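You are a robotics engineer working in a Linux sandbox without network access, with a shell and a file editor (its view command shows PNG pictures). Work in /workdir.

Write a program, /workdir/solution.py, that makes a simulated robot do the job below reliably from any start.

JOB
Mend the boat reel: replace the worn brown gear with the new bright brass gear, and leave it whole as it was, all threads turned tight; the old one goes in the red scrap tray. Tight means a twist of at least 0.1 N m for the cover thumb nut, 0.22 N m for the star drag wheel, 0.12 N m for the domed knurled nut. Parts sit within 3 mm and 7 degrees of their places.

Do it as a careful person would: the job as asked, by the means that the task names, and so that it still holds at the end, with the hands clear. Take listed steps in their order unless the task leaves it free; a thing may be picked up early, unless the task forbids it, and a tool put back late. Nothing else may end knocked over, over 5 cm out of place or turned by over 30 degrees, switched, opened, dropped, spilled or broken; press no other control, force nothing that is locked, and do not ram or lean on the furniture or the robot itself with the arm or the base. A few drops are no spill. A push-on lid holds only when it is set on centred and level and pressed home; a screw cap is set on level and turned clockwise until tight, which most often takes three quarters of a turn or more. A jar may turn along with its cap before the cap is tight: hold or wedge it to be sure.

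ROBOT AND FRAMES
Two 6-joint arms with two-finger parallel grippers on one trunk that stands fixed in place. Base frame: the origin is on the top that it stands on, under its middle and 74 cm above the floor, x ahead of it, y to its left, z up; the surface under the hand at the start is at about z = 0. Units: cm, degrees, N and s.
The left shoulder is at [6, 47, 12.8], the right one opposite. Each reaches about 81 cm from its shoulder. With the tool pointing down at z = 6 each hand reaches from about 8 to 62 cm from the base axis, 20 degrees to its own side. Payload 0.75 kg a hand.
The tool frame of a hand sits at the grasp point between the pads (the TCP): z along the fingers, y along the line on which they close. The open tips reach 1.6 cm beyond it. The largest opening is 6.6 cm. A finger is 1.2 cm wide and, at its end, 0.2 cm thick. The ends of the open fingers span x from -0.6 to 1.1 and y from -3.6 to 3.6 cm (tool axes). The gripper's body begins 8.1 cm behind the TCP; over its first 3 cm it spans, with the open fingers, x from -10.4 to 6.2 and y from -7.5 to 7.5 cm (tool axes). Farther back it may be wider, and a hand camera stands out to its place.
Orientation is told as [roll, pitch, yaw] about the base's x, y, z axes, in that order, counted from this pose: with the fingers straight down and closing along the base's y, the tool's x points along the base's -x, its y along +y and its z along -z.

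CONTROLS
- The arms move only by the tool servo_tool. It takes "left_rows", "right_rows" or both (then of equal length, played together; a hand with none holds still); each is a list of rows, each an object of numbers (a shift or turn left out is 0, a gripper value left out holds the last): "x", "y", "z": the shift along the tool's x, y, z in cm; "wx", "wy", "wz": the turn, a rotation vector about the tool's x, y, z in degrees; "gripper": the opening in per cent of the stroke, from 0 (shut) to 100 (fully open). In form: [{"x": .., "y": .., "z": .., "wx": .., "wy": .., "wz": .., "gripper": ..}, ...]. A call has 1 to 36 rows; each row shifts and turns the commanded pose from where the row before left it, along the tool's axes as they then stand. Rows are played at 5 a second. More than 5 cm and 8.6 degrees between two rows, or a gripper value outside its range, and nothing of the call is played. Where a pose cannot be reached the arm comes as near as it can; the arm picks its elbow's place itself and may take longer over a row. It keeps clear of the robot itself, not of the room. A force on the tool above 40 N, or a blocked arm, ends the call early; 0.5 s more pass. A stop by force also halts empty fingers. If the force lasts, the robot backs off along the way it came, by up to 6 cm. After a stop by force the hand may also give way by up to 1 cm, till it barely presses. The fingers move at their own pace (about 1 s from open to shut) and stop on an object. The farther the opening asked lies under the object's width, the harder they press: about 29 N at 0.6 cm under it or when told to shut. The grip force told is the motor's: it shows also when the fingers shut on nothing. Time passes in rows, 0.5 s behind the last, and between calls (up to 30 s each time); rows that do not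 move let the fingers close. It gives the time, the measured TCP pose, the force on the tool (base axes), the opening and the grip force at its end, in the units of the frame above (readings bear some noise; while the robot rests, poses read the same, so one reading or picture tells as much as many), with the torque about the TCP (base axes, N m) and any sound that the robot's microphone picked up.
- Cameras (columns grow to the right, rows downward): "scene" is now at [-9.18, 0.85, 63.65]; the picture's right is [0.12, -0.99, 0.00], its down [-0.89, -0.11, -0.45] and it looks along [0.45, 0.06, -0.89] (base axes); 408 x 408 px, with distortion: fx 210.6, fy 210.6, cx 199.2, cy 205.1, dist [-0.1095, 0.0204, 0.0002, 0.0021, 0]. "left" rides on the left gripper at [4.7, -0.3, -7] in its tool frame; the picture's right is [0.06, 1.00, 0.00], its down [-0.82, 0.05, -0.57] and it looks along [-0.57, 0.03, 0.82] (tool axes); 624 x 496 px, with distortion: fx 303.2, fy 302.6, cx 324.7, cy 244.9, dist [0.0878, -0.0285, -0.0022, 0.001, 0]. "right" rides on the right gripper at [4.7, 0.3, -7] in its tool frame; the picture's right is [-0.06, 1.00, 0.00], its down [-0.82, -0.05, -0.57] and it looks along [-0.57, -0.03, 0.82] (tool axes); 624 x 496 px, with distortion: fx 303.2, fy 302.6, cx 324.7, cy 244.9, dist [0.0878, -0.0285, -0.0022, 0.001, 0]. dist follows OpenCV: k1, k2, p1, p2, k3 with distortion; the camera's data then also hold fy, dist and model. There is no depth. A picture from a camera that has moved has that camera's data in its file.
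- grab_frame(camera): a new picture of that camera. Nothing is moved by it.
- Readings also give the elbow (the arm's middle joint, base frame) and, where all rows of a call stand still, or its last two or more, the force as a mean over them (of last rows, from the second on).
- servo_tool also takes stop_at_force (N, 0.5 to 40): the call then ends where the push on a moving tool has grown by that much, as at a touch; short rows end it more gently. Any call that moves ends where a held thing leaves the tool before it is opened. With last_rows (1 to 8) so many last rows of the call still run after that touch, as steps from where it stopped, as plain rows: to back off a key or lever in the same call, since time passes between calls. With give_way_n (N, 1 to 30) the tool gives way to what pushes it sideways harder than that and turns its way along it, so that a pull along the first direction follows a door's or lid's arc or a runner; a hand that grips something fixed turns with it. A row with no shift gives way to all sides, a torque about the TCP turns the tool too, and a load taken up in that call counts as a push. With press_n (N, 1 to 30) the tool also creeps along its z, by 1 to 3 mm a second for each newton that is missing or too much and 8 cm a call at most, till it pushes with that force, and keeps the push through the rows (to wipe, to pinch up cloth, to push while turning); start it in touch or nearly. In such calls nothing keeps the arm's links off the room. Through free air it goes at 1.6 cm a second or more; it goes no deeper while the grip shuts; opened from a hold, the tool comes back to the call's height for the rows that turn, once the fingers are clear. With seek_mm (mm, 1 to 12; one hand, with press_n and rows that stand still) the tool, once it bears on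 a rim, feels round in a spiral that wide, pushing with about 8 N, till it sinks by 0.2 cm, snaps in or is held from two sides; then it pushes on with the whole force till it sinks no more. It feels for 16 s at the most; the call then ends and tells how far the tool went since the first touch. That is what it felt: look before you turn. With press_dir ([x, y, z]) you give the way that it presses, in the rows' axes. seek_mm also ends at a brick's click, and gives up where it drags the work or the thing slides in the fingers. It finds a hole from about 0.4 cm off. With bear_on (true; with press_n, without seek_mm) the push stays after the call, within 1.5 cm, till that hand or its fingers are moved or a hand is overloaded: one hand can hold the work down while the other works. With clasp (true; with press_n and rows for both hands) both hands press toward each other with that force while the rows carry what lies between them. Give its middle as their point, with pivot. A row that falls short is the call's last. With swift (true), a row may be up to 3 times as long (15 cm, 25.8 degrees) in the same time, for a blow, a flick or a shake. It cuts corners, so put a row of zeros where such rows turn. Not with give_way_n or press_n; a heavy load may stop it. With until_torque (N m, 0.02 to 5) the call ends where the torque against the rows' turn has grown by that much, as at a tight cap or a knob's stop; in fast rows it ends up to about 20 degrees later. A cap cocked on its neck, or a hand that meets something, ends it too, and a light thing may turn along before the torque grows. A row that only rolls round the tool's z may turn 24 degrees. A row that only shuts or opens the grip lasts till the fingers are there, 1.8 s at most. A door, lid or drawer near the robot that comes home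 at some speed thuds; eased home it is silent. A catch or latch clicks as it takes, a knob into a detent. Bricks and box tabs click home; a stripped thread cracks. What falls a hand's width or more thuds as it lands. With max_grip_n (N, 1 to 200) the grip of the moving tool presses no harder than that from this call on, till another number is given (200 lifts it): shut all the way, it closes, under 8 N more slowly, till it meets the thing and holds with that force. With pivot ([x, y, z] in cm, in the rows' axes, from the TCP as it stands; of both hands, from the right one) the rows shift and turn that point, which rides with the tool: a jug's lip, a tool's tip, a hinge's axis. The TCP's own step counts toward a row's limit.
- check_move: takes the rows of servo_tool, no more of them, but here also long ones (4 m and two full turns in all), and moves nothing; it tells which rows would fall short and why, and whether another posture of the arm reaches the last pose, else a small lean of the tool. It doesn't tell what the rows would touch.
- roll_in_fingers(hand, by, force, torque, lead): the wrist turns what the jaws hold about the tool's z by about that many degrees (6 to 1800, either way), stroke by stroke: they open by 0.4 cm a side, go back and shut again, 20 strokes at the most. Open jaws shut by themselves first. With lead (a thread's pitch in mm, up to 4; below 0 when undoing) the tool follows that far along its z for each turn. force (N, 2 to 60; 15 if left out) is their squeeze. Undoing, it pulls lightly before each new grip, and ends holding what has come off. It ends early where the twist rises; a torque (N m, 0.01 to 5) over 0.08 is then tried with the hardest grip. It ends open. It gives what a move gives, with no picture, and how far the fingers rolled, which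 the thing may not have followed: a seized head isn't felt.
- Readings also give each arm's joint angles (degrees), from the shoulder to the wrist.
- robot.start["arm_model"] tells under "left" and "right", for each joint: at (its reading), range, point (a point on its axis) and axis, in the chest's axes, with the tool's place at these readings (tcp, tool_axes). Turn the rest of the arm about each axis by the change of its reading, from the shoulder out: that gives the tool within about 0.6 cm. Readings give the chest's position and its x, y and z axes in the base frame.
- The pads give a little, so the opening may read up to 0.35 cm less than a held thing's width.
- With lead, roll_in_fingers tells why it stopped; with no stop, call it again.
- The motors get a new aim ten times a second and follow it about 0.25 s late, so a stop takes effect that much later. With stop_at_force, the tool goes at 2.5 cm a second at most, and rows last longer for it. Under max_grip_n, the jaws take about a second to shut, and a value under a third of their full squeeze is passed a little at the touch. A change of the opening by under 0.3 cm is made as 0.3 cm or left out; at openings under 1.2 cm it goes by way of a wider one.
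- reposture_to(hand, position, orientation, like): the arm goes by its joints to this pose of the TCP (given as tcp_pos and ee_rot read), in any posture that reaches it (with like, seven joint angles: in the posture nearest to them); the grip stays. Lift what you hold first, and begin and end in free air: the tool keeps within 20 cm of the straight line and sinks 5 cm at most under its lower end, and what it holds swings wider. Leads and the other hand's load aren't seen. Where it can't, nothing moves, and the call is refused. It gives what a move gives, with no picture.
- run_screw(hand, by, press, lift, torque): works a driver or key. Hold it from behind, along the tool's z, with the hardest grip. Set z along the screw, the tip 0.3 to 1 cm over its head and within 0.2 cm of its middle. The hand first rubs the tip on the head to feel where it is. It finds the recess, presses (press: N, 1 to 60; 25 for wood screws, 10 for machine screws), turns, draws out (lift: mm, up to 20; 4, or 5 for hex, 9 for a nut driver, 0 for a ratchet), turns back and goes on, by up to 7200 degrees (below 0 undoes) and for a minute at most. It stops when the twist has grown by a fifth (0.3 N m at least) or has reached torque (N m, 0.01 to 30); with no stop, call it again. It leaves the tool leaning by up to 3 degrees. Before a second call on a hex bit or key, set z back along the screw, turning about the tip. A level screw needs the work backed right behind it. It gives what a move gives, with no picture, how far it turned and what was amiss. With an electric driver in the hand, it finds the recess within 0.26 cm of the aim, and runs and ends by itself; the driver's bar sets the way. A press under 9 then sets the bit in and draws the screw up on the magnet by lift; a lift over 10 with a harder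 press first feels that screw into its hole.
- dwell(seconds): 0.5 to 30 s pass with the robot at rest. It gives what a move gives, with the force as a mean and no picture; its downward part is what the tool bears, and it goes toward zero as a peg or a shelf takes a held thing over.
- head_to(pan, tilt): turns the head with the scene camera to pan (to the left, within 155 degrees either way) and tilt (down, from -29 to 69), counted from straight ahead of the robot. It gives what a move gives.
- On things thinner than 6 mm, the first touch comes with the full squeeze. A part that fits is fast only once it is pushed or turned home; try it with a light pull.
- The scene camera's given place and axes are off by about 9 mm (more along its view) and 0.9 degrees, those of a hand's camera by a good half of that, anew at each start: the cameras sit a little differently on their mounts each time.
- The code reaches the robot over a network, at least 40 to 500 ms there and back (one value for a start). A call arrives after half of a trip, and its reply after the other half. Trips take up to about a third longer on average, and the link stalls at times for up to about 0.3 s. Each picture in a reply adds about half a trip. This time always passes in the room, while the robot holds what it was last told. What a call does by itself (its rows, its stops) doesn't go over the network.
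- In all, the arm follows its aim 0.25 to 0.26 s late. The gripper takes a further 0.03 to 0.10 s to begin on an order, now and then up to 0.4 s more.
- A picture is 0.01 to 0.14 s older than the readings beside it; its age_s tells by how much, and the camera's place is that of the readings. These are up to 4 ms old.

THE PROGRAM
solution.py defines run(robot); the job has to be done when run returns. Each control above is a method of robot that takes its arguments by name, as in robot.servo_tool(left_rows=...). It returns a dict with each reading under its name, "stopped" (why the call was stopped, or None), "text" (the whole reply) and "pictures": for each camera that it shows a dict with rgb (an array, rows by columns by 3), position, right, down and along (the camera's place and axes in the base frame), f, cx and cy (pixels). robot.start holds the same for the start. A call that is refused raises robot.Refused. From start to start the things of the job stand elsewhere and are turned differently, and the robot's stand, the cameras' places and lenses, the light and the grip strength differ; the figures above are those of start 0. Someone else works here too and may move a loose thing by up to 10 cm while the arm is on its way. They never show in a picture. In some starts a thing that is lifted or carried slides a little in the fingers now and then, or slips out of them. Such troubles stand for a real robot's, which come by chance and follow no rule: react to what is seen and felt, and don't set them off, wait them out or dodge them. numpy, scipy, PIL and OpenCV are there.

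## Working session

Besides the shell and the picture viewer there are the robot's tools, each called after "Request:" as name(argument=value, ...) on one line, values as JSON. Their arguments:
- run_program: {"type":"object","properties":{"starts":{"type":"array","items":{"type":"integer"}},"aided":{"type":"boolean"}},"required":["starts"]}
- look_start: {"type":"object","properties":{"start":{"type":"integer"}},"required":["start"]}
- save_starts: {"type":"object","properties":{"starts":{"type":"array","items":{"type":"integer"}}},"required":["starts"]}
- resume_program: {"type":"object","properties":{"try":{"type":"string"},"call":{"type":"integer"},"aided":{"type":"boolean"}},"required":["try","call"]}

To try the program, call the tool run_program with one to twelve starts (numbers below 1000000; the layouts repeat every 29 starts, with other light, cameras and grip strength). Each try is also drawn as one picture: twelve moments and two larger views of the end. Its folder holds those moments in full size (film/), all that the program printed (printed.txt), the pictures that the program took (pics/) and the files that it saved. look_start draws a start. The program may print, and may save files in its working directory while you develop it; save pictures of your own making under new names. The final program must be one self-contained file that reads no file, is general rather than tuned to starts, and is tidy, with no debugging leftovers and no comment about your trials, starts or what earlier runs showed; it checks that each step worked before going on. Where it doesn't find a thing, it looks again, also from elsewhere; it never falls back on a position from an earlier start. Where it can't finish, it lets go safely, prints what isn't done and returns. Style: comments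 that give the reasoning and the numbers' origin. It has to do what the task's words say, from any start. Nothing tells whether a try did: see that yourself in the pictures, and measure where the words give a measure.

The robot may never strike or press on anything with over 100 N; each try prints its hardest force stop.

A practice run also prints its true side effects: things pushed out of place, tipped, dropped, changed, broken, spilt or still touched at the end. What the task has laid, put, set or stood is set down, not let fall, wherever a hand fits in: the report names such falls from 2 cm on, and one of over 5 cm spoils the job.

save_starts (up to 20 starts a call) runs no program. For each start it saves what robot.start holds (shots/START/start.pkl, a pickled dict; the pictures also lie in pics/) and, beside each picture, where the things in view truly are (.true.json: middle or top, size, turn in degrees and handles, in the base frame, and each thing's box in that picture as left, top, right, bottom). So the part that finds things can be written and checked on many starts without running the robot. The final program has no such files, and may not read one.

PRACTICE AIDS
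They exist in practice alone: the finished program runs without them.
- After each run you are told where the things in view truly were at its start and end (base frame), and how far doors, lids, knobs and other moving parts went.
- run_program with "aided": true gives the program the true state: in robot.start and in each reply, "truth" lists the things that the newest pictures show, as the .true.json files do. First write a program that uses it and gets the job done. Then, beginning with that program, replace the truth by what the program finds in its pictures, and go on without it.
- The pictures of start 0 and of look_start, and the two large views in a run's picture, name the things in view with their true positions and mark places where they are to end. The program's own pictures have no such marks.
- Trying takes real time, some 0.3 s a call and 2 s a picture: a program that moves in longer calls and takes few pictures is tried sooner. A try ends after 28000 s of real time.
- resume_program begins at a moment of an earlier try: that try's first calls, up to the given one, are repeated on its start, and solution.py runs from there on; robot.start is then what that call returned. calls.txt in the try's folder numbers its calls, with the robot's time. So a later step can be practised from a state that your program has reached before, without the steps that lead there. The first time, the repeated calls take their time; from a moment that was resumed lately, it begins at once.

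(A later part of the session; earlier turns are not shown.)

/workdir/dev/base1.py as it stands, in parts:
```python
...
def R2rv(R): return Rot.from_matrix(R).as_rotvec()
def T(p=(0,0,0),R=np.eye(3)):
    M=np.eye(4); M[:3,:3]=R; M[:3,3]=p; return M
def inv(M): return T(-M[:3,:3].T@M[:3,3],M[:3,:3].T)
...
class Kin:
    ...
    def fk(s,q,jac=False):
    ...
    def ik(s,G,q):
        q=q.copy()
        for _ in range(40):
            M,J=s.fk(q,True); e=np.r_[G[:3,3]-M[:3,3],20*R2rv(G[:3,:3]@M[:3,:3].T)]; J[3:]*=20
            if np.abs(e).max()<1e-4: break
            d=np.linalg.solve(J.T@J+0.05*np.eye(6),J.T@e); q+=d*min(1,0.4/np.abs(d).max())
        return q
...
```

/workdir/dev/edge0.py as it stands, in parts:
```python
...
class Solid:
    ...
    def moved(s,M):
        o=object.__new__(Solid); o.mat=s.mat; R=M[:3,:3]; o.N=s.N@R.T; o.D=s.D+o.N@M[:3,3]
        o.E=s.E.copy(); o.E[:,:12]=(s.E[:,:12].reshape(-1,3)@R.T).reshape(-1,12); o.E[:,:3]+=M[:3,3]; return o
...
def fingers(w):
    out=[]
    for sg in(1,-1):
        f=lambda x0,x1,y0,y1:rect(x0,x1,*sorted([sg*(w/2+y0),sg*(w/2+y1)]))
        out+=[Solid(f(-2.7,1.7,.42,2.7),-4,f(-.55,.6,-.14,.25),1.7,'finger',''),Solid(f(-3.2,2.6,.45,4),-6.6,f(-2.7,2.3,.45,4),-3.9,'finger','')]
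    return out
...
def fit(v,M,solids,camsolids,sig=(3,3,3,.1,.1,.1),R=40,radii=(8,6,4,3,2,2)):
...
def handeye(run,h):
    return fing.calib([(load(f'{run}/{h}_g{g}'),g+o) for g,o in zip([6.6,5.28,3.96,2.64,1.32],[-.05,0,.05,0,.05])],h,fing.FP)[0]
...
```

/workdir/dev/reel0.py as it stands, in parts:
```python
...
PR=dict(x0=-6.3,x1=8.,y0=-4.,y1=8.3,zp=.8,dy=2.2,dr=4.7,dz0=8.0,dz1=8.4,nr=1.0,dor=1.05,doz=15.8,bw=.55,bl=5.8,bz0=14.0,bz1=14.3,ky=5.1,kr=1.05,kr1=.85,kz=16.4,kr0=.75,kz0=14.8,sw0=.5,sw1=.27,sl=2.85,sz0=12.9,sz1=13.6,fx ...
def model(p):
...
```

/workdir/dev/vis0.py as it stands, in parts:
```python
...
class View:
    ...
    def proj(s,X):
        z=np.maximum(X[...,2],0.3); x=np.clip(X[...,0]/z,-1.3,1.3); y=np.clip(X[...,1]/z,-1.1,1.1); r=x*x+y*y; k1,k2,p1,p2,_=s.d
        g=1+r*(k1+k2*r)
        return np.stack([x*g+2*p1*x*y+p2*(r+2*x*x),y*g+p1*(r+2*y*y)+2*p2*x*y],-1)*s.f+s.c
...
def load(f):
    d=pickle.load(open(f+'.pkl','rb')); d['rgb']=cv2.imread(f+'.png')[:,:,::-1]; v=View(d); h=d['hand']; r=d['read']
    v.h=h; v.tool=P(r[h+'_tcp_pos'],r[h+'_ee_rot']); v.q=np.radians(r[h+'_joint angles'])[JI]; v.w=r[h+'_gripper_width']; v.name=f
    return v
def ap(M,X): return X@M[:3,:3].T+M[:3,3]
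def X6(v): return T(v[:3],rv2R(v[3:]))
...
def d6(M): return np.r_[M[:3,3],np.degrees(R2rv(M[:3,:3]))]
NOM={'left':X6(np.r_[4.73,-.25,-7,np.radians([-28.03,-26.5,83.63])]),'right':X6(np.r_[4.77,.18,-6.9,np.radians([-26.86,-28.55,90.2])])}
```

View /workdir/m.png

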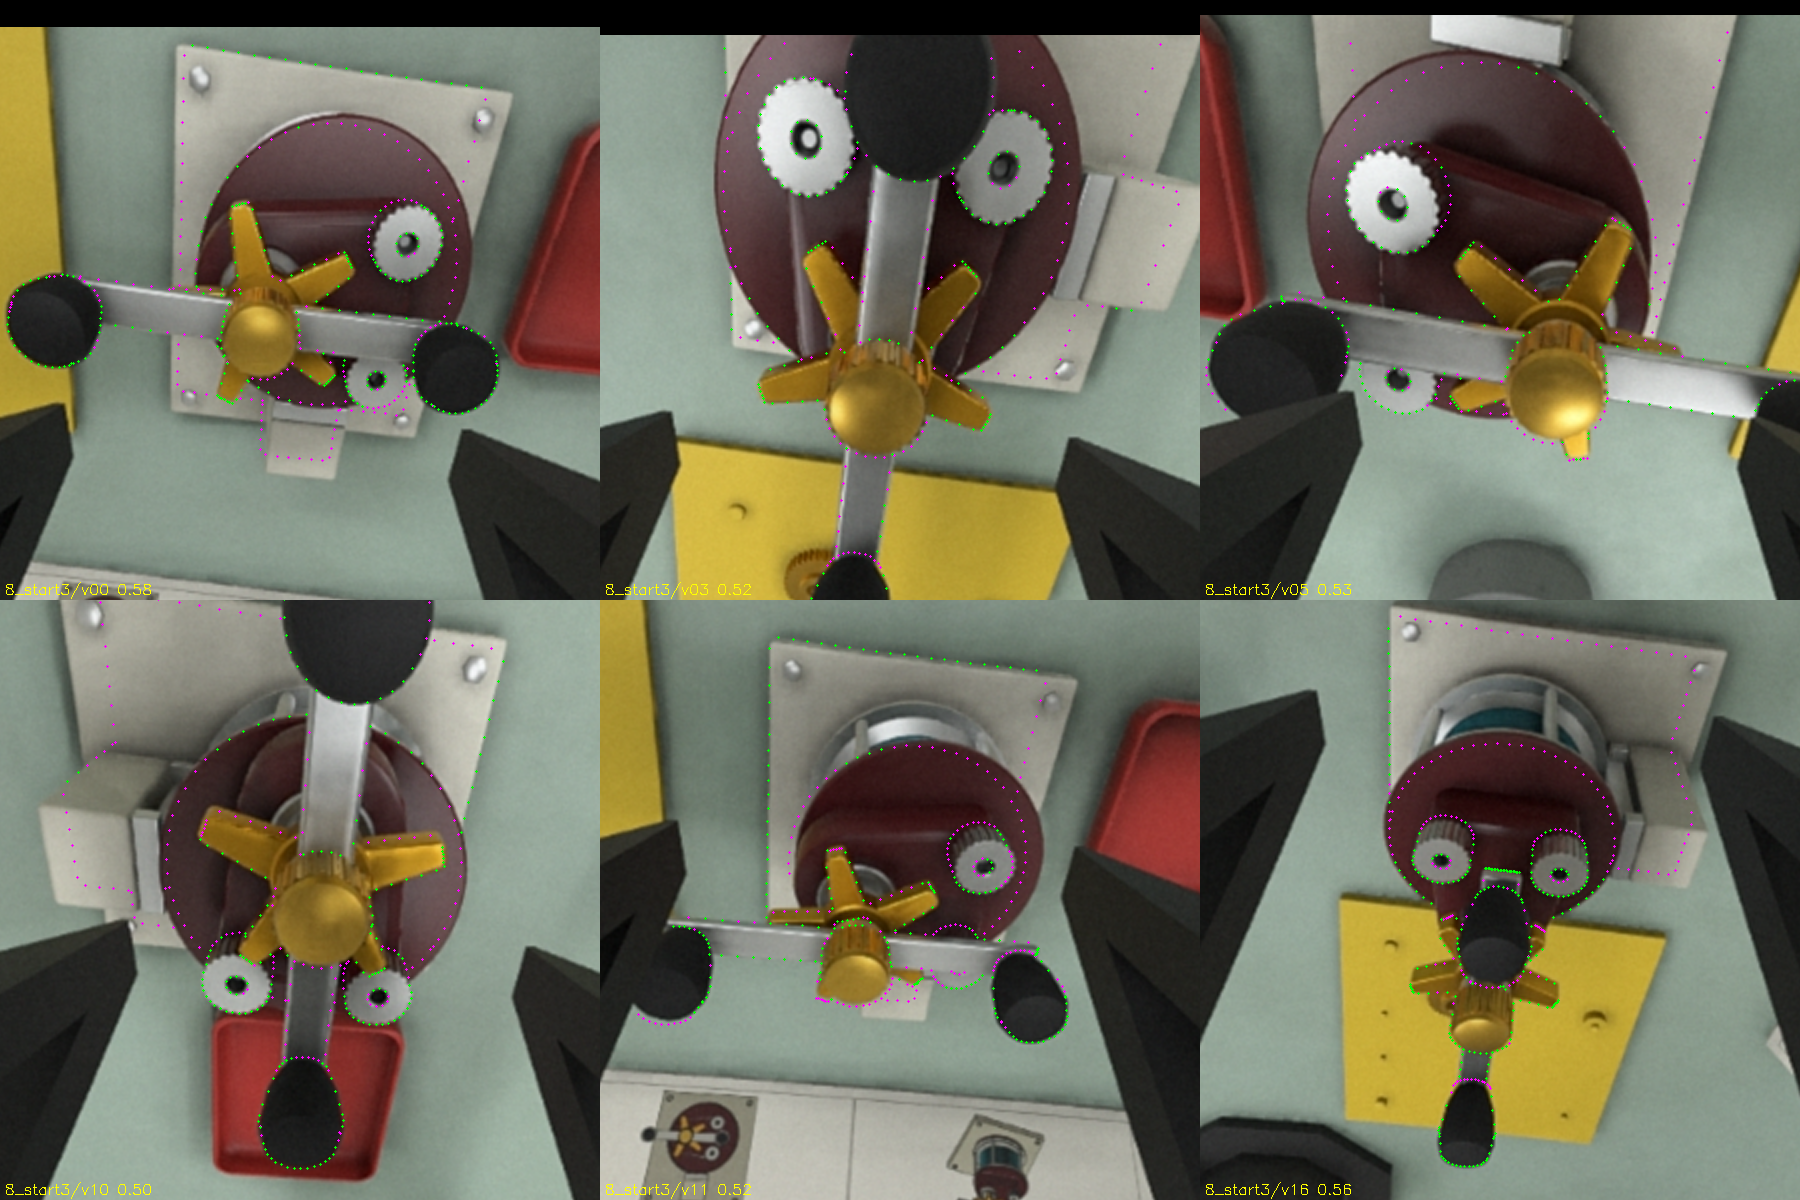

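```bash
cd /workdir; cat > dev/ba.py <<'E'
from edge0 import *
def bundle(obs,model,p,sig,radii=(8,6,4,3,2,2),minq=.3):
    "obs: list of dict(v,M,cam,key); model(p,key)"
    p=dict(p); p0=dict(p); K=[k for k in p if sig.get(k,.3)>0]
    for r in radii:
        H=np.diag([1/sig.get(k,.3)**2 for k in K]); g=H@np.array([p[k]-p0[k] for k in K]); cache={}
        for o in obs:
            key=o.get('key')
            if key not in cache:
                S=model(p,key); E=np.vstack([s.E for s in S])[:,:3]
                cache[key]=S,E,[np.vstack([s.E for s in model({**p,k:p[k]+1e-3},key)])[:,:3] for k in K]
            S,E,dE=cache[key]; v=o['v']
            M,i=fit(v,o['M'],S,o['cam'],R=0,radii=(r,r),sig=o.get('sig',(3,3,3,.1,.1,.1))); o['M']=M; o['info']=i
            if i['q']<minq: continue
            X=E[i['idx']]; uv=v.proj(ap(M,X)); n=i['n']; e=((uv-i['tg'])*n).sum(1); W=i['w']/(1+(e/(.4*r))**2)**2
            Jp=np.stack([((v.proj(ap(M@X6(d*1e-4),X))-uv)*n).sum(1)*1e4 for d in np.eye(6)],1)
            Jm=np.stack([((v.proj(ap(M,d[i['idx']]))-uv)*n).sum(1)*1e3 for d in dE],1)
            A=np.linalg.solve(Jp.T@(W[:,None]*Jp)+np.diag(1/np.array(o.get('sig',(3,3,3,.1,.1,.1)))**2),Jp.T@(W[:,None]*np.c_[Jm,e])); B=Jm.T@(W[:,None]*(np.c_[Jm,e]-Jp@A))
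            H+=B[:,:-1]; g+=B[:,-1]
        for k,d in zip(K,np.linalg.solve(H,g)): p[k]-=d
        print(r,np.mean([o['info']['q'] for o in obs]).round(3),end='; ')
    print(); print('dict('+','.join(f'{k}={v:.2f}' for k,v in p.items())+')')
    return p
E
cat > dev/ba0.py <<'E'
from ba import *
from reel0 import PR,model
PR.update(y0=-4.3,y1=8.7,x1=8.9,dr=5,fx1=8.6,fz=7.2,doz=15.6,bw=.5)
obs=[]; S=model(PR)
for s,h,c in[(3,'left',[22,-.3,0]),(6,'left',[22,-.3,0]),(4,'right',[27,-5.3,0])]:
    run=f'runs/008_start{s}'; C=handeye(run,h)
    for k in range(22):
        v=load(f'{run}/v{k:02d}'); cam=[x.moved(inv(C)) for x in fingers(v.w)]
        M,i=fit(v,inv(v.tool@C)@T(c),S,cam); obs.append(dict(v=v,M=M,cam=cam,C=C,c=c,s=s))
p=bundle(obs,lambda p,k:model(p),PR,dict(nx=.002,nz=.002,dz1=.002),radii=(10,8,6,4,3,2,2))
for o in obs:
    v=o['v']; Tt=T(o['c'])@inv(o['M'])@inv(o['C']); o['true']=Tt
    if o['s']!=6: print(v.name[-5:],np.degrees(v.q).round(0),Tt[:3,3]-v.tool[:3,3],np.degrees(R2rv(Tt[:3,:3]@v.tool[:3,:3].T)),o['info']['q'].round(2))
pickle.dump([dict(s=o['s'],h=o['v'].h,q=o['v'].q,tool=o['v'].tool,true=o['true'],C=o['C'],M=o['M'],H=o['info']['H'],qual=o['info']['q'],cmd=o['v'].p['cmd'],told=o['v'].told,c=o['c']) for o in obs],open('dev/poses.pkl','wb'))
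E
time python3 dev/ba0.py
```

```text
10 0.495; 8 0.684; 6 0.773; 4 0.806; 3 0.82; 2 0.82; 2 0.82; 
dict(x0=-6.22,x1=9.29,y0=-4.34,y1=9.36,zp=1.13,dy=2.51,dr=4.94,dz0=7.94,dz1=8.40,nr=1.00,dor=1.02,doz=15.76,bw=0.59,bl=5.84,bz0=14.14,bz1=14.42,ky=5.14,kr=1.05,kr1=0.85,kz=16.71,kr0=0.79,kz0=14.98,sw0=0.56,sw1=0.28,sl=2.88,sz0=12.80,sz1=13.56,fx0=4.93,fx1=8.41,fw=1.59,fz=8.20,nx=2.10,ny=4.13,nz=12.00,nh=0.29)
3/v00 [ 71.  33.  39.  -0. 108.  71.] [-0.57  0.05  0.31] [-0.54  1.02  2.69] 0.84
3/v01 [ 71.  33.  48.  -0. 101.  72.] [-0.59  0.05  0.28] [-0.5   0.98  2.89] 0.82
3/v02 [ 71.  33.  48.  -0. 101.  27.] [-0.49  0.4   0.31] [-0.59  1.12  2.9 ] 0.88
3/v03 [ 71.  33.  48.  -0. 101. -18.] [-0.18  0.56  0.31] [-0.69  1.29  2.9 ] 0.9
3/v04 [ 72.  33.  48.  -0. 101. -64.] [0.23 0.45 0.28] [-0.4   1.6   2.87] 0.86
3/v05 [  72.   32.   49.   -1.  101. -107.] [0.39 0.14 0.26] [-0.3   1.56  2.93] 0.8
3/v06 [  72.   32.   49.   -0.  100. -153.] [ 0.25 -0.24  0.29] [-0.14  1.33  2.96] 0.84
3/v07 [ 72.  32.  48.  -0. 101. -19.] [-0.13  0.56  0.32] [-0.62  1.35  2.92] 0.89
3/v08 [ 72.  32.  49.  -0. 101.  71.] [-0.57  0.05  0.3 ] [-0.47  1.    2.84] 0.81
3/v09 [ 72.  32.  49.  -0. 101. 116.] [-0.42 -0.28  0.3 ] [-0.35  0.93  2.88] 0.85
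3/v10 [ 72.  32.  48.  -0. 101. 161.] [-0.08 -0.4   0.3 ] [-0.32  1.05  2.97] 0.86
3/v11 [ 78.  30.  48.  -0. 105.  78.] [-0.66  0.02  0.31] [-0.32  1.02  2.9 ] 0.85
3/v12 [79. 14. 77. -0. 90. 79.] [-0.76  0.17  0.28] [-0.55  0.98  2.93] 0.81
3/v13 [79. 11. 93. -0. 78. 34.] [-0.6   0.49  0.19] [-0.56  1.31  3.41] 0.75
3/v14 [ 79.  12. 100.  -0.  67.  34.] [-0.53  0.52  0.15] [-0.7   1.35  3.64] 0.72
3/v15 [ 65.   8. 102.  -0.  70. -24.] [-0.2   0.68  0.24] [-0.66  1.29  3.72] 0.77
3/v16 [ 65.   5.  87.  -0.  89. -25.] [-0.26  0.67  0.32] [-0.84  1.22  3.29] 0.86
3/v17 [ 60.  14.  72.  -0.  93. -75.] [0.23 0.51 0.3 ] [-0.83  1.58  3.13] 0.85
3/v18 [ 60.  -6.  88.  -0.  99. -31.] [-0.31  0.82  0.4 ] [-1.07  1.35  2.99] 0.86
3/v19 [ 77. -10. 125.  -0.  64.  18.] [-0.64  0.86  0.08] [-0.94  1.07  3.91] 0.81
3/v20 [ 68.  20.  62.  14. 104.  71.] [-0.56  0.09  0.52] [-0.16  1.13  2.81] 0.86
3/v21 [71.  4. 86.  6. 72. 70.] [-0.63  0.18  0.37] [-0.7   1.97  3.02] 0.9
4/v00 [ 63.  23.  54.   0. 102.  63.] [-0.56  0.06  0.36] [1.02 0.42 0.21] 0.86
4/v01 [63. 23. 61.  0. 96. 63.] [-0.58  0.05  0.33] [1.07 0.42 0.14] 0.8
4/v02 [63. 23. 62. -0. 95. 19.] [-0.43 -0.27  0.31] [1.03 0.61 0.12] 0.84
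4/v03 [ 63.  23.  62.  -0.  95. -27.] [-0.12 -0.41  0.34] [0.89 0.74 0.08] 0.86
4/v04 [ 63.  23.  63.  -0.  95. -71.] [ 0.22 -0.28  0.32] [0.78 0.79 0.2 ] 0.83
4/v05 [  63.   23.   63.   -0.   95. -115.] [0.36 0.03 0.31] [0.69 0.81 0.09] 0.79
4/v06 [  63.   23.   63.   -0.   95. -162.] [0.25 0.36 0.33] [0.73 0.7  0.02] 0.86
4/v07 [ 63.  23.  63.  -0.  95. -27.] [-0.12 -0.41  0.37] [0.96 0.73 0.12] 0.85
4/v08 [63. 23. 63. -0. 95. 63.] [-0.57  0.06  0.34] [0.98 0.38 0.14] 0.81
4/v09 [ 63.  23.  62.  -0.  95. 108.] [-0.43  0.38  0.34] [0.91 0.35 0.07] 0.88
4/v10 [ 63.  23.  62.  -0.  95. 153.] [-0.11  0.52  0.34] [0.66 0.37 0.11] 0.89
4/v11 [70. 19. 64. -0. 98. 70.] [-0.64  0.07  0.4 ] [0.91 0.69 0.11] 0.86
4/v12 [70.  5. 88. -0. 87. 70.] [-0.64 -0.04  0.34] [1.06 0.71 0.01] 0.85
4/v13 [ 69.   4. 102.  -0.  76.  24.] [-0.62 -0.37  0.3 ] [ 0.81  0.63 -0.35] 0.8
4/v14 [ 69.   6. 109.  -0.  65.  24.] [-0.61 -0.41  0.22] [ 1.09  0.38 -0.54] 0.77
4/v15 [ 54.   4. 108.  -0.  69. -36.] [-0.03  0.01  0.33] [-1.1   1.1   0.21] 0.55
4/v16 [ 54.   0.  93.  -0.  88. -36.] [-0.17 -0.5   0.35] [ 0.87  0.61 -0.17] 0.92
4/v17 [ 50.  11.  77.   0.  92. -86.] [ 0.37 -0.38  0.38] [0.91 0.73 0.2 ] 0.83
4/v18 [ 46.  -9.  90.  -0.  99. -44.] [-0.16 -0.52  0.41] [0.95 0.43 0.12] 0.89
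4/v19 [ 63. -16. 132.  -0.  64.   3.] [-0.56 -0.72  0.09] [ 1.28  0.32 -0.38] 0.95
4/v20 [ 59.  14.  71.  13. 103.  61.] [-0.51  0.    0.49] [ 1.21  0.42 -0.06] 0.89
4/v21 [60. -2. 93. 10. 73. 59.] [-0.58 -0.07  0.47] [ 1.1   0.41 -0.2 ] 0.88
real	0m30.259s
user	0m29.241s
sys	0m1.211s
```

```bash
cd /workdir; cat > dev/kin0.py <<'E'
from vis0 import *
from scipy.optimize import least_squares
D=pickle.load(open('dev/poses.pkl','rb'))
for s in(3,4,6):
    O=[o for o in D if o['s']==s and o['qual']>.7]; K=Kin(pickle.load(open(f'shots/{s}/start.pkl','rb')),O[0]['h'])
    print('fk vs read',np.mean([d6(inv(K.fk(o['q']))@o['tool']) for o in O],0),np.std([d6(inv(K.fk(o['q']))@o['tool']) for o in O],0))
    print('told cam in tool',np.mean([d6(inv(o['tool'])@o['told']) for o in O],0),np.std([d6(inv(o['tool'])@o['told']) for o in O],0))
    for o in O: o['qq']=K.ik(o['tool'],o['q'])
    for name,w in[('joints',[.01]*6+[100]*6),('joints+base',[.01]*6+[.03]*6)]:
        def f(x,raw=False):
            r=[]
            for o in O:
                M=X6(np.r_[x[12:15],np.radians(x[15:18])])@K.fk(o['qq']+np.radians(x[6:12]))@X6(np.r_[x[:3],np.radians(x[3:6])])
                r.append(np.r_[o['true'][:3,3]-M[:3,3],np.degrees(R2rv(o['true'][:3,:3]@M[:3,:3].T))*(1 if raw else .25)])
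            return np.array(r) if raw else np.r_[np.ravel(r),x[6:]*w,x[5]]
        o=least_squares(f,np.zeros(18)); print(s,name,o.x,f(o.x,True).std(0))
for o in O: print(np.degrees(o['q']).round(0),(o['true']@T([-.47,0,0]))[:3,3]-o['tool'][:3,3],np.degrees(R2rv(o['true'][:3,:3]@o['tool'][:3,:3].T)),o['tool'][:3,3]-K.fk(o['q'])[:3,3],o['told'][:3,3]-(o['tool']@NOM['left'])[:3,3])
E
python3 dev/kin0.py
```

```text
fk vs read [ 0.01 -0.01  0.    0.    0.03 -0.01] [0.03 0.02 0.03 0.05 0.06 0.05]
told cam in tool [  4.72  -0.25  -7.   -28.06 -26.48  83.61] [0.01 0.01 0.02 0.06 0.05 0.04]
3 joints [ 0.53 -0.01 -0.32  0.16 -0.25 -0.   -0.48 -0.42  0.74  1.4  -0.34  2.64 -0.    0.    0.   -0.   -0.    0.  ] [0.05 0.07 0.07 0.12 0.08 0.09]
3 joints+base [ 0.52 -0.01 -0.33  0.16 -0.21 -0.   -0.52  0.39  0.66  1.56 -0.47  2.62  0.09 -0.01  0.5  -0.55 -0.38 -0.02] [0.04 0.07 0.06 0.12 0.09 0.09]
fk vs read [ 0.    0.    0.02 -0.    0.02 -0.01] [0.02 0.02 0.02 0.05 0.05 0.04]
told cam in tool [  4.8    0.16  -6.91 -26.86 -28.54  90.13] [0.02 0.01 0.02 0.06 0.07 0.05]
4 joints [ 0.51  0.02 -0.49 -0.17 -0.13 -0.   -0.25 -0.45  0.96  0.9  -0.99 -0.28 -0.   -0.    0.   -0.   -0.   -0.  ] [0.05 0.06 0.07 0.11 0.11 0.08]
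4 joints+base [ 0.49  0.02 -0.29 -0.16 -0.11 -0.   -0.24 -0.08  0.92  0.96 -1.2  -0.31  0.01 -0.09  0.42  0.12 -0.13 -0.03] [0.04 0.06 0.07 0.11 0.11 0.08]
fk vs read [ 0.02  0.01 -0.02 -0.01  0.01  0.02] [0.02 0.02 0.03 0.06 0.04 0.06]
told cam in tool [  4.72  -0.24  -6.99 -28.08 -26.48  83.66] [0.01 0.01 0.02 0.04 0.04 0.04]
6 joints [ 0.5  -0.04 -0.21  0.15 -0.21 -0.   -0.55 -0.84  0.66  2.09 -0.74  0.64 -0.    0.   -0.   -0.    0.    0.  ] [0.08 0.08 0.07 0.13 0.09 0.12]
6 joints+base [ 0.48 -0.03 -0.23  0.1  -0.15 -0.   -0.46  0.63  0.57  1.68 -1.13  0.49 -0.2  -0.14  1.21 -1.15  0.03  0.2 ] [0.04 0.07 0.07 0.13 0.08 0.09]
[ 71.  32.  40.  -0. 108.  71.] [-0.2  -0.05  0.57] [-1.62  1.44  0.7 ] [-0.05 -0.02 -0.02] [ 0.    0.   -0.02]
[ 71.  32.  48.  -0. 101.  71.] [-0.23 -0.1   0.53] [-1.51  1.49  0.87] [0.01 0.03 0.05] [-0.02  0.01 -0.06]
[ 71.  32.  49.  -0. 101.  27.] [-0.23 -0.11  0.57] [-1.68  1.54  0.95] [-0.02  0.04  0.05] [ 0.02 -0.   -0.02]
[ 71.  32.  48.  -1. 101. -18.] [-0.29 -0.09  0.59] [-1.7   1.72  0.92] [-0.    0.02 -0.01] [-0.   -0.02  0.01]
[ 71.  32.  48.  -0. 101. -63.] [-0.29 -0.08  0.59] [-1.52  1.91  0.91] [-0.01  0.01 -0.  ] [-0.   -0.01  0.  ]
[  71.   32.   48.   -1.  101. -108.] [-0.29 -0.06  0.58] [-1.48  1.85  0.92] [-0.04  0.01  0.03] [-0.02 -0.02 -0.  ]
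[  71.   32.   48.   -0.  101. -154.] [-0.24 -0.01  0.57] [-1.4   1.68  0.97] [-0.05 -0.02  0.05] [-0.01  0.01 -0.02]
[ 71.  32.  49.  -0. 101. -19.] [-0.28 -0.09  0.6 ] [-1.71  1.74  0.94] [-0.03  0.03  0.  ] [-0.03 -0.   -0.03]
[ 71.  32.  48.  -0. 101.  71.] [-0.22 -0.09  0.56] [-1.58  1.49  0.92] [-0.05  0.01  0.05] [-0.    0.   -0.03]
[ 71.  32.  48.  -0. 101. 116.] [-0.22 -0.07  0.57] [-1.5   1.49  0.93] [-0.04 -0.01  0.06] [ 0.01  0.01 -0.03]
[ 71.  32.  48.  -0. 101. 161.] [-0.23 -0.04  0.56] [-1.44  1.47  0.97] [-0.05 -0.01  0.06] [-0.01  0.04 -0.02]
[ 78.  30.  48.  -0. 104.  78.] [-0.29 -0.07  0.64] [-1.51  1.71  0.87] [-0.02  0.02 -0.01] [0.   0.01 0.01]
[79. 14. 77. -0. 91. 79.] [-0.42  0.    0.55] [-1.6   1.58  0.97] [-0.05 -0.02  0.02] [ 0.03  0.03 -0.03]
[79. 11. 93. -0. 78. 34.] [-0.44 -0.11  0.5 ] [-1.65  1.76  1.46] [-0.01  0.02 -0.05] [-0.01 -0.02  0.  ]
[ 65.   5.  87.  -0.  89. -25.] [-0.34  0.05  0.53] [-1.93  1.52  1.23] [-0.01  0.   -0.02] [ 0.    0.01 -0.  ]
[ 60.  14.  72.  -0.  94. -75.] [-0.16  0.02  0.52] [-1.91  1.72  0.98] [0.01 0.01 0.04] [-0.   -0.05  0.01]
[ 60.  -6.  88.  -0.  99. -30.] [-0.39  0.24  0.56] [-2.2   1.59  1.04] [0.05 0.02 0.04] [-0.   -0.02 -0.01]
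[ 78. -10. 126.  -0.  64.  18.] [-0.65  0.08  0.27] [-1.98  1.44  1.91] [-0.03  0.03  0.02] [ 0.03  0.01 -0.02]
[ 68.  20.  62.  14. 104.  71.] [-0.19 -0.03  0.69] [-1.7   1.5   0.97] [-0.04  0.01  0.01] [ 0.02 -0.01 -0.02]
[71.  5. 86.  6. 72. 70.] [-0.27  0.03  0.74] [-1.87  1.74  1.19] [-0.03  0.04  0.01] [0.01 0.02 0.  ]
```

```bash
mkdir -p /workdir/src; cd /workdir; cat > src/a_geom.py <<'E'
import cv2
import numpy as np
from scipy.optimize import least_squares
from scipy.spatial.transform import Rotation

# ----------------------------------------------------------------------------
# Poses: 4 x 4 matrices, lengths in cm
# ----------------------------------------------------------------------------

FINGERS_DOWN = np.diag([-1.0, 1.0, -1.0])


def unit(v):
    return v / (np.linalg.norm(v, axis=-1, keepdims=True) + 1e-12)


def rot(vector):
    return cv2.Rodrigues(np.asarray(vector, float))[0]


def rotvec(matrix):
    return Rotation.from_matrix(matrix[:3, :3]).as_rotvec()


def pose(place=(0, 0, 0), axes=np.eye(3)):
    m = np.eye(4)
    m[:3, :3], m[:3, 3] = axes, place
    return m


def inv(m):
    return pose(-m[:3, :3].T @ m[:3, 3], m[:3, :3].T)


def apply(m, points):
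    return np.asarray(points, float) @ m[:3, :3].T + m[:3, 3]


def from_six(six):
    return pose(six[:3], rot(six[3:]))


def to_six(m):
    return np.r_[m[:3, 3], rotvec(m)]


def upright(place=(0, 0, 0), yaw=0.0):
    return pose(place, rot([0, 0, np.radians(yaw)]))


def hand_down(place, yaw=0.0):
    return upright(place, yaw) @ pose(axes=FINGERS_DOWN)


def raised(m, by):
    return pose((0, 0, by)) @ m


def yaw_of(m):
    """Heading of the y axis, which an upright part and a downward hand share."""
    return np.degrees(np.arctan2(-m[0, 1], m[1, 1]))


def lean_of(m):
    return np.degrees(np.arccos(np.clip(m[2, 2], -1, 1)))


def wrap(angle, period=360.0):
    return (angle + period / 2) % period - period / 2


def nearest_rotation(matrix):
    u, _, vt = np.linalg.svd(matrix)
    return u @ vt


E
cat > src/b_arm.py <<'E'
# ----------------------------------------------------------------------------
# One arm: kinematics, moves and the fight against joint friction
# ----------------------------------------------------------------------------

STROKE = 6.6                    # largest opening
JOINTS = [0, 1, 3, 4, 5, 6]     # the third of the seven readings is a dummy
# A joint starts to move only when its command leads it by half of this (measured with
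# small steps to and fro; the lower figures, so that a correction never overshoots).
DEAD_BAND = np.radians([0.3, 1.6, 0.8, 0.4, 0.3, 0.1])


class Trouble(Exception):
    """A step did not work."""


class Arm:
    """All poses are those of the arm's model with its joint offsets corrected."""

    def __init__(self, robot, side):
        self.robot, self.side = robot, side
        self.sign = 1 if side == "left" else -1
        self.reply = robot.start
        model = robot.start["arm_model"][side]
        self.zero = np.radians(model["at"])[JOINTS]
        self.limits = np.radians(model["range"])[JOINTS]
        self.points = np.array(model["point"])[JOINTS]
        self.axes = unit(np.array(model["axis"])[JOINTS])
        self.tool = pose(model["tcp"], nearest_rotation(np.array(model["tool_axes"]).T))
        self.chest = pose(robot.start["chest position"])
        self.shoulder = apply(self.chest, self.points[1])
        self.offsets = np.zeros(6)
        self.take(robot.start)
        self.aim = self.joints.copy()
        self.pushed = np.zeros(6)

    def read(self, name):
        return np.array(self.reply[f"{self.side}_{name}"])

    @property
    def pose(self):
        return self.forward(self.joints + self.offsets)

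    @property
    def width(self):
        return float(self.read("gripper_width"))

    def take(self, reply):
        """Keep a reply. The pose is told more finely than the joints, so solve for these."""
        self.reply = reply
        turn = Rotation.from_euler("xyz", self.read("ee_rot"), degrees=True).as_matrix()
        told = pose(self.read("tcp_pos"), turn @ FINGERS_DOWN)
        self.joints = self.solve(told, np.radians(self.read("joint angles"))[JOINTS])

    def forward(self, joints, jacobian=False):
        m, axes, points = self.chest, [], []
        for axis, point, angle in zip(self.axes, self.points, joints - self.zero):
            axes.append(m[:3, :3] @ axis)
            points.append(apply(m, point))
            turn = rot(axis * angle)
            m = m @ pose(point - turn @ point, turn)
        m = m @ self.tool
        if jacobian:
            return m, np.hstack([np.cross(axes, m[:3, 3] - np.array(points)), axes]).T
        return m

    def solve(self, goal, joints):
        """Damped inverse kinematics; a radian counts as the hand's length, 20 cm."""
        joints = joints.copy()
        for _ in range(40):
            m, jac = self.forward(joints, True)
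            jac[3:] *= 20
            miss = np.r_[goal[:3, 3] - m[:3, 3], 20 * rotvec(goal @ inv(m))]
            if np.abs(miss).max() < 1e-3:
                break
            step = np.linalg.solve(jac.T @ jac + 0.05 * np.eye(6), jac.T @ miss)
            joints += step * min(1, 0.4 / np.abs(step).max())
        return joints

    def joints_for(self, goal):
        return self.solve(goal, self.joints + self.offsets) - self.offsets

    def natural_yaw(self, place):
        """The hand's yaw there when the wrist is in the middle of its range."""
        away = np.asarray(place)[:2] - self.shoulder[:2]
        return np.degrees(np.arctan2(away[1], away[0]))

    def play(self, path, opening=None, **options):
        """Play a list of commanded joint positions; tells why it was stopped, if it was."""
        for first in range(0, len(path), 36):
            rows, before, last = [], self.joints, self.forward(self.aim)
            for joints in path[first:first + 36]:
                step = to_six(inv(last) @ self.forward(joints))
                step[3:] = np.degrees(step[3:])
                rows.append(dict(zip(("x", "y", "z", "wx", "wy", "wz"), map(float, step))))
                change = joints - self.aim
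                self.pushed = np.clip(self.pushed + change, -DEAD_BAND / 2, DEAD_BAND / 2)
                self.aim, last = joints, self.forward(joints)
            if opening is not None:
                rows[0]["gripper"] = float(np.clip(100 * opening / STROKE, 0, 100))
            self.take(self.robot.servo_tool(**{f"{self.side}_rows": rows}, **options))
            if self.reply["stopped"] or "press_n" in options:
                self.forget_aim()
            if self.reply["stopped"]:
                break
        return self.reply["stopped"]

    def forget_aim(self):
        self.aim, self.pushed = self.joints.copy(), np.zeros(6)

    def path_to(self, *goals, step=2.5, turn=7.0):
        """Commands that take the joints along straight lines through the goals.

        A joint that has to turn back gets the slack of its dead band added."""
        path, start, joints, aim, pushed = [], self.pose, self.joints, self.aim, self.pushed
        for goal in goals:
            shift, swing = goal[:3, 3] - start[:3, 3], rotvec(inv(start) @ goal)
            count = int(max(np.linalg.norm(shift) / step, np.degrees(np.linalg.norm(swing)) / turn)) + 1
            for share in np.arange(1, count + 1) / count:
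                between = pose(start[:3, 3] + share * shift, start[:3, :3] @ rot(share * swing))
                change = self.solve(between, joints + self.offsets) - self.offsets - joints
                lead = np.clip(pushed + 4 * change, -DEAD_BAND / 2, DEAD_BAND / 2)
                joints, aim, pushed = joints + change, aim + change + lead - pushed, lead
                path.append(aim)
            start = goal
        return path

    def move(self, *goals, step=2.5, **options):
        return self.play(self.path_to(*goals, step=step, turn=6.0), **options)

    def grip(self, opening, **options):
        return self.play([self.aim], opening, **options)


E
cat > dev/hooks.py <<'E'
import pickle, time
np.set_printoptions(precision=2,suppress=True,linewidth=200)
def d6(M): return np.r_[M[:3,3],np.degrees(rotvec(M))]
def err6(a,G): return np.r_[a.pose[:3,3]-G[:3,3],np.degrees(rotvec(a.pose@inv(G)))]
E
cat > dev/e6.py <<'E'
def run(robot):
    a=Arm(robot,'left'); b=Arm(robot,'right')
    b.move(hand_down([28,-40,32]))
    rng=np.random.default_rng(0)
    for p in [[22,-.3,21],[22,-.3,21],[27,4,21],[14,17,5],[10,12,5]]:
        G=hand_down(p,-60)
        a.move(pose(np.r_[rng.uniform(-4,4,2),0])@hand_down(p[:2]+[23],-60),raised(G,2.5)); print('far',err6(a,raised(G,2.5)))
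        for h in [2,1.6,1.2,.9,.6,.4,.2,0,0,0,-1.5]:
            a.move(raised(G,h)); print(h,err6(a,raised(G,h)))
        a.move(hand_down(p[:2]+[23],-60))
E
cat src/a_geom.py src/b_arm.py dev/hooks.py dev/e6.py > solution.py
```

```text
(no output)
```

Request:
run_program(starts=[3], aided=true)

```text
start 3: the program ran to its end; ended at 68 s after 66 calls; force stops 0; side effects: none; picture: runs/009_start3/film.png
truly, at the start (base frame, cm): bright brass gear middle [20.4, -16.9, 1.6], turned -31.0 degrees; gear case cover middle [22.0, 1.0, 9.9], turned -90.0 degrees; twin knob handle middle [22.0, -0.3, 15.6], turned -90.0 degrees; cover thumb nut middle [24.1, 3.8, 11.3], turned -90.0 degrees; cover thumb nut middle [19.9, 3.8, 11.3], turned -90.0 degrees; star drag wheel middle [22.0, -0.5, 13.2], turned -90.0 degrees; domed knurled nut middle [22.0, -0.3, 15.3], turned -90.0 degrees; red scrap tray top [21.3, 18.0, 0.4], turned -90.0 degrees; red scrap tray middle [21.3, 18.0, 1.1], turned -90.0 degrees; yellow parts board middle [22.9, -22.3, 0.9], turned -91.0 degrees; surf reel spool middle [30.8, 38.8, 3.0], turned -90.0 degrees; leaflet middle [53.4, 1.3, 13.3], turned -92.0 degrees; clutch hood middle [20.3, 38.5, 1.7], turned -90.0 degrees; white parts board middle [27.2, 45.0, 0.8], turned -90.0 degrees; roller clutch middle [19.8, 46.2, 1.6], turned -90.0 degrees; surf reel rotor middle [30.6, 50.5, 3.7], turned -90.0 degrees
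truly, at the end (base frame, cm): bright brass gear middle [20.4, -16.9, 1.6], turned -31.0 degrees; gear case cover middle [22.0, 1.0, 9.9], turned -90.0 degrees; twin knob handle middle [22.0, -0.3, 15.6], turned -90.0 degrees; cover thumb nut middle [24.1, 3.8, 11.3], turned -90.0 degrees; cover thumb nut middle [19.9, 3.8, 11.3], turned -90.0 degrees; star drag wheel middle [22.0, -0.5, 13.2], turned -90.0 degrees; domed knurled nut middle [22.0, -0.3, 15.3], turned -90.0 degrees; red scrap tray top [21.3, 18.0, 0.4], turned -90.0 degrees; red scrap tray middle [21.3, 18.0, 1.1], turned -90.0 degrees; clutch hood middle [20.3, 38.5, 1.7], turned -90.0 degrees; yellow parts board middle [22.9, -22.3, 0.9], turned -91.0 degrees; surf reel spool middle [30.8, 38.8, 3.0], turned -90.0 degrees; roller clutch middle [19.8, 46.2, 1.6], turned -90.0 degrees; white parts board middle [27.2, 45.0, 0.8], turned -90.0 degrees
far [ 0.08 -0.34 -1.14  1.34  0.08  0.09]
2 [-0.08  0.14  0.06 -0.09 -0.05  0.  ]
1.6 [-0.03  0.03  0.2  -0.31 -0.06 -0.  ]
1.2 [ 0.09  0.    0.21 -0.17 -0.1  -0.1 ]
0.9 [-0.01  0.03 -0.08  0.35  0.2  -0.1 ]
0.6 [-0.01 -0.06 -0.26  0.09  0.05 -0.1 ]
0.4 [-0.02 -0.01 -0.05  0.09  0.05  0.2 ]
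0.2 [-0.02  0.06  0.06  0.17  0.1   0.3 ]
0 [ 0.09 -0.01  0.04 -0.25 -0.37  0.  ]
0 [-0.12  0.07  0.08 -0.01  0.22 -0.2 ]
0 [-0.04 -0.02  0.34 -0.4  -0.11 -0.2 ]
-1.5 [ 0.01 -0.05 -0.21  0.27 -0.07 -0.  ]
far [ 0.17 -0.21 -1.79  1.96  0.21  0.09]
2 [ 0.02 -0.1   0.77 -0.24  0.21 -0.5 ]
1.6 [ 0.15 -0.45  2.99 -2.5  -0.87 -0.01]
1.2 [ 0.62 -2.01  1.04 -0.17 -0.1   0.3 ]
0.9 [ 0.8  -2.16  1.25 -0.09 -0.05  0.3 ]
0.6 [ 0.18 -0.46 -1.6   2.02  0.7  -0.11]
0.4 [-0.08  0.17 -0.06 -0.14  0.04 -0.1 ]
0.2 [ 0.04  0.15  0.23 -0.16 -0.32 -0.1 ]
0 [-0.17  0.04  0.32 -0.29  0.3  -0.1 ]
0 [ 0.08 -0.06  0.14 -0.25 -0.37  0.3 ]
0 [-0.02 -0.08  0.01 -0.14  0.04  0.2 ]
-1.5 [ 0.11 -0.06 -0.26  0.48  0.16 -0.3 ]
far [ 0.13  0.03  0.39 -0.51  0.28  0.2 ]
2 [-0.01 -0.08  0.    0.22  0.01  0.2 ]
1.6 [ 0.01 -0.11 -0.83  0.76  0.09  0.2 ]
1.2 [-0.09 -0.03 -0.16  0.21  0.24 -0.3 ]
0.9 [-0.02  0.06  0.01  0.09  0.05 -0.2 ]
0.6 [ 0.06  0.03 -0.02 -0.07 -0.27  0.2 ]
0.4 [-0.01 -0.06  0.17 -0.31 -0.06  0.2 ]
0.2 [ 0.01  0.01  0.01 -0.09 -0.05  0.2 ]
0 [-0.    0.04  0.03  0.04  0.14 -0.4 ]
0 [-0.05  0.03  0.01  0.22  0.01  0.1 ]
0 [-0.03  0.03 -0.15  0.14 -0.04  0.1 ]
-1.5 [ 0.02  0.    0.11 -0.41  0.11 -0.  ]
far [ 0.01 -0.03  0.25 -0.09 -0.05 -0.  ]
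2 [ 0.02 -0.08  0.03 -0.17 -0.1  -0.1 ]
1.6 [-0.02  0.01 -0.06  0.31  0.06  0.4 ]
1.2 [-0.01 -0.02 -0.04 -0.    0.   -0.1 ]
0.9 [ 0.05 -0.06  0.01 -0.09 -0.05 -0.2 ]
0.6 [ 0.02  0.01 -0.04 -0.09 -0.05 -0.2 ]
0.4 [-0.1  -0.01  0.04 -0.09 -0.05  0.4 ]
0.2 [-0.08  0.    0.02 -0.09 -0.05  0.3 ]
0 [ 0.01  0.09 -0.19  0.4   0.11 -0.1 ]
0 [ 0.03  0.01 -0.23  0.17  0.1  -0.3 ]
0 [ 0.03  0.04 -0.09  0.17  0.1  -0.3 ]
-1.5 [ 0.11 -0.    0.41 -0.3  -0.29  0.4 ]
far [ 0.66  0.13  0.3  -0.26 -0.15  0.1 ]
2 [-0.11  0.05 -0.18  0.35  0.2   0.1 ]
1.6 [-0.01 -0.1   0.15 -0.04 -0.14  0.1 ]
1.2 [-0.05 -0.02 -0.08 -0.09 -0.05  0.2 ]
0.9 [-0.07  0.02  0.01 -0.01  0.22  0.4 ]
0.6 [ 0.08 -0.05  0.02  0.01 -0.22 -0.2 ]
0.4 [-0.05  0.06 -0.07 -0.1   0.17 -0.  ]
0.2 [ 0.06  0.08 -0.04  0.1  -0.17 -0.2 ]
0 [-0.02  0.05 -0.06  0.19 -0.12 -0.2 ]
0 [-0.05 -0.03 -0.07 -0.06  0.31  0.1 ]
0 [ 0.03  0.04 -0.07  0.22  0.01  0.2 ]
-1.5 [ 0.1  -0.04  0.22 -0.16 -0.32 -0.1 ]
```

```bash
cd /workdir; cat > dev/e6.py <<'E'
def run(robot):
    a=Arm(robot,'left'); b=Arm(robot,'right')
    b.move(hand_down([28,-40,32]))
    rng=np.random.default_rng(0); f=open('log.txt','w')
    def sh(h,G): print(h,err6(a,G),np.degrees(a.aim-a.joints),np.degrees(a.pushed),a.read('wrist_force'),a.reply['stopped'] or '',[l for l in a.reply['text'].split('\n') if not l.startswith(('left_','right_','time','chest','head','left joints'))],file=f)
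    for p in [[22,-.3,21],[22,-.3,21],[22,-.3,21],[22,-.3,21],[22,-.3,21]]:
        G=hand_down(p,-60)
        a.move(pose(np.r_[rng.uniform(-4,4,2),0])@hand_down(p[:2]+[23],-60),raised(G,2.5)); sh('far',raised(G,2.5))
        for h in [2,1.6,1.2,.9,.6,.4,.2,0,0,0,-1.5]:
            a.move(raised(G,h)); sh(h,raised(G,h))
        a.move(hand_down(p[:2]+[23],-60)); sh('up',raised(G,2))
    f.close()
E
cat src/a_geom.py src/b_arm.py dev/hooks.py dev/e6.py > solution.py
```

```text
(no output)
```

Request:
run_program(starts=[3], aided=true)

```text
start 3: the program ran to its end; ended at 62 s after 66 calls; force stops 0; side effects: none; picture: runs/010_start3/film.png
truly, at the start (base frame, cm): bright brass gear middle [20.4, -16.9, 1.6], turned -31.0 degrees; gear case cover middle [22.0, 1.0, 9.9], turned -90.0 degrees; twin knob handle middle [22.0, -0.3, 15.6], turned -90.0 degrees; cover thumb nut middle [24.1, 3.8, 11.3], turned -90.0 degrees; cover thumb nut middle [19.9, 3.8, 11.3], turned -90.0 degrees; star drag wheel middle [22.0, -0.5, 13.2], turned -90.0 degrees; domed knurled nut middle [22.0, -0.3, 15.3], turned -90.0 degrees; red scrap tray top [21.3, 18.0, 0.4], turned -90.0 degrees; red scrap tray middle [21.3, 18.0, 1.1], turned -90.0 degrees; yellow parts board middle [22.9, -22.3, 0.9], turned -91.0 degrees; surf reel spool middle [30.8, 38.8, 3.0], turned -90.0 degrees; leaflet middle [53.4, 1.3, 13.3], turned -92.0 degrees; clutch hood middle [20.3, 38.5, 1.7], turned -90.0 degrees; white parts board middle [27.2, 45.0, 0.8], turned -90.0 degrees; roller clutch middle [19.8, 46.2, 1.6], turned -90.0 degrees; surf reel rotor middle [30.6, 50.5, 3.7], turned -90.0 degrees
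truly, at the end (base frame, cm): bright brass gear middle [20.4, -16.9, 1.6], turned -31.0 degrees; gear case cover middle [22.0, 1.0, 9.9], turned -90.0 degrees; twin knob handle middle [22.0, -0.3, 15.6], turned -90.0 degrees; cover thumb nut middle [24.1, 3.8, 11.3], turned -90.0 degrees; cover thumb nut middle [19.9, 3.8, 11.3], turned -90.0 degrees; star drag wheel middle [22.0, -0.5, 13.2], turned -90.0 degrees; domed knurled nut middle [22.0, -0.3, 15.3], turned -90.0 degrees; red scrap tray top [21.3, 18.0, 0.4], turned -90.0 degrees; red scrap tray middle [21.3, 18.0, 1.1], turned -90.0 degrees; yellow parts board middle [22.9, -22.3, 0.9], turned -91.0 degrees; leaflet middle [53.4, 1.3, 13.3], turned -92.0 degrees; clutch hood middle [20.3, 38.5, 1.7], turned -90.0 degrees; surf reel spool middle [30.8, 38.8, 3.0], turned -90.0 degrees
```

```bash
cd /workdir; sed -n '12,22p;26,32p' runs/010_start3/log.txt | tr -s ' '
```

```text
-1.5 [ 0.05 0.02 0.16 -0.1 0.17 -0.1 ] [-0.36 -2.03 0.57 0.47 -0.53 -0.17] [-0.15 -0.8 0.4 0.2 -0.15 -0.05] [ 7.5 -24. 6.5] []
up [ 0.03 0.14 0.62 -1. -0.46 -0. ] [-0.02 0.72 -0.98 0.19 0.47 -0. ] [ 0.15 0.8 -0.4 -0.2 0.15 0.05] [ -7.2 22.8 -11.2] []
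far [ 0.04 -0.19 -1.82 1.86 0.38 -0.21] [ -0.44 28.56 -61.2 0.82 30.96 0.06] [-0.15 0.8 -0.4 0.18 0.15 -0.05] [ 7.9 -26.1 9.7] []
2 [-0.03 0.06 0.74 -0.27 0.07 -0.2 ] [ -0.39 26.73 -58.52 0.68 29.25 0.36] [-0.15 -0.8 0.4 0.2 -0.15 0.05] [-0.4 1.2 -5.9] []
1.6 [ 0.11 -0.21 2.74 -2.4 -1.04 0.19] [ -0.23 26.11 -52.01 0.51 25.97 0.2 ] [ 0.11 -0.8 0.4 -0.2 -0.15 0.05] [ -6.8 24. -13.1] []
1.2 [ 0.5 -1.68 0.9 -0.27 0.07 -0.2 ] [ -0.43 18.16 -36.09 0.74 18.23 0.23] [-0.13 -0.8 0.4 0.2 -0.15 -0.05] [ -8.4 25.2 -11.4] []
0.9 [ 0.84 -2.22 1.26 0.17 0.1 -0. ] [-0.35 3.2 -6.13 0.3 3.03 0.41] [-0.15 -0.8 0.4 -0.2 -0.15 0.05] [-4.7 12.4 -5.3] []
0.6 [ 0.48 -1.19 -1.22 1.93 0.66 0.29] [ 0.04 -2.71 1.75 0.29 -0.98 0.2 ] [ 0.15 -0.8 0.4 -0.2 -0.15 0.05] [ 10.1 -27.3 8.4] []
0.4 [-0.06 0.1 -0.01 -0.04 -0.14 0.2 ] [-0.04 -2.27 0.99 0.41 -0.58 -0.15] [ 0.15 -0.8 0.4 -0.2 -0.15 -0.05] [ 8.6 -24.8 9.7] []
0.2 [-0.08 -0.05 0.18 -0.62 -0.13 0.2 ] [-0.41 -0.51 -0.16 0.74 0.04 -0.44] [-0.15 0.78 -0.4 0.2 -0.15 -0.05] [-0.3 -0.7 -1.1] []
0 [-0.06 0.1 0.38 -0.31 -0.06 -0.2 ] [-0.42 -0.04 0.18 0.39 0.24 -0.26] [-0.15 0.8 0.07 -0.18 0.15 -0.05] [ 0.7 -4.9 4.6] []
up [ 0.08 0.05 -0.16 -0.02 -0.36 0. ] [-0.1 0.4 -0.71 0.32 0.36 0.01] [ 0.15 0.8 -0.4 -0.2 0.15 0.04] [ -6.7 23.4 -11. ] []
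far [-0. 0.02 0.21 -0.01 0.22 0. ] [-0. 0.15 0.14 0.5 -0.3 0.05] [ 0.15 0.8 -0.4 0.2 0.15 0.05] [ -7.3 22.6 -12.2] []
2 [ 0.08 -0.11 -0.71 0.84 0.14 0.1 ] [-0.01 -2.26 0.94 0.24 -0.63 -0.02] [ 0.15 -0.8 0.4 -0.2 -0.15 0.05] [ 9.7 -26.6 9.2] []
1.6 [ 0.01 -0.08 0.04 -0.09 -0.05 -0.1 ] [-0.07 -2.45 1.34 0.66 -0.74 -0.04] [ 0.11 -0.8 0.4 0.2 -0.15 -0.05] [ 9. -25.8 9.5] []
1.2 [-0.12 0. -0.02 0.12 0.19 -0.1 ] [-0.25 -2.51 1.4 0.52 -0.92 0.05] [-0.02 -0.8 0.4 0.2 -0.15 0.05] [ 7.9 -26.1 9.7] []
0.9 [-0.01 0.02 -0.02 -0.21 -0.24 0.1 ] [-0.44 -2.12 0.7 0.28 -0.34 -0.12] [-0.15 -0.8 0.4 -0.2 -0.15 0.01] [ 7.6 -25.7 10. ] []
0.6 [-0. 0.02 0.05 -0.26 -0.15 0.1 ] [-0.46 -1.06 0.22 0.74 0.1 -0.28] [-0.15 0.1 0.4 0.2 -0.15 -0.05] [ 5.5 -18.6 7.5] []
```

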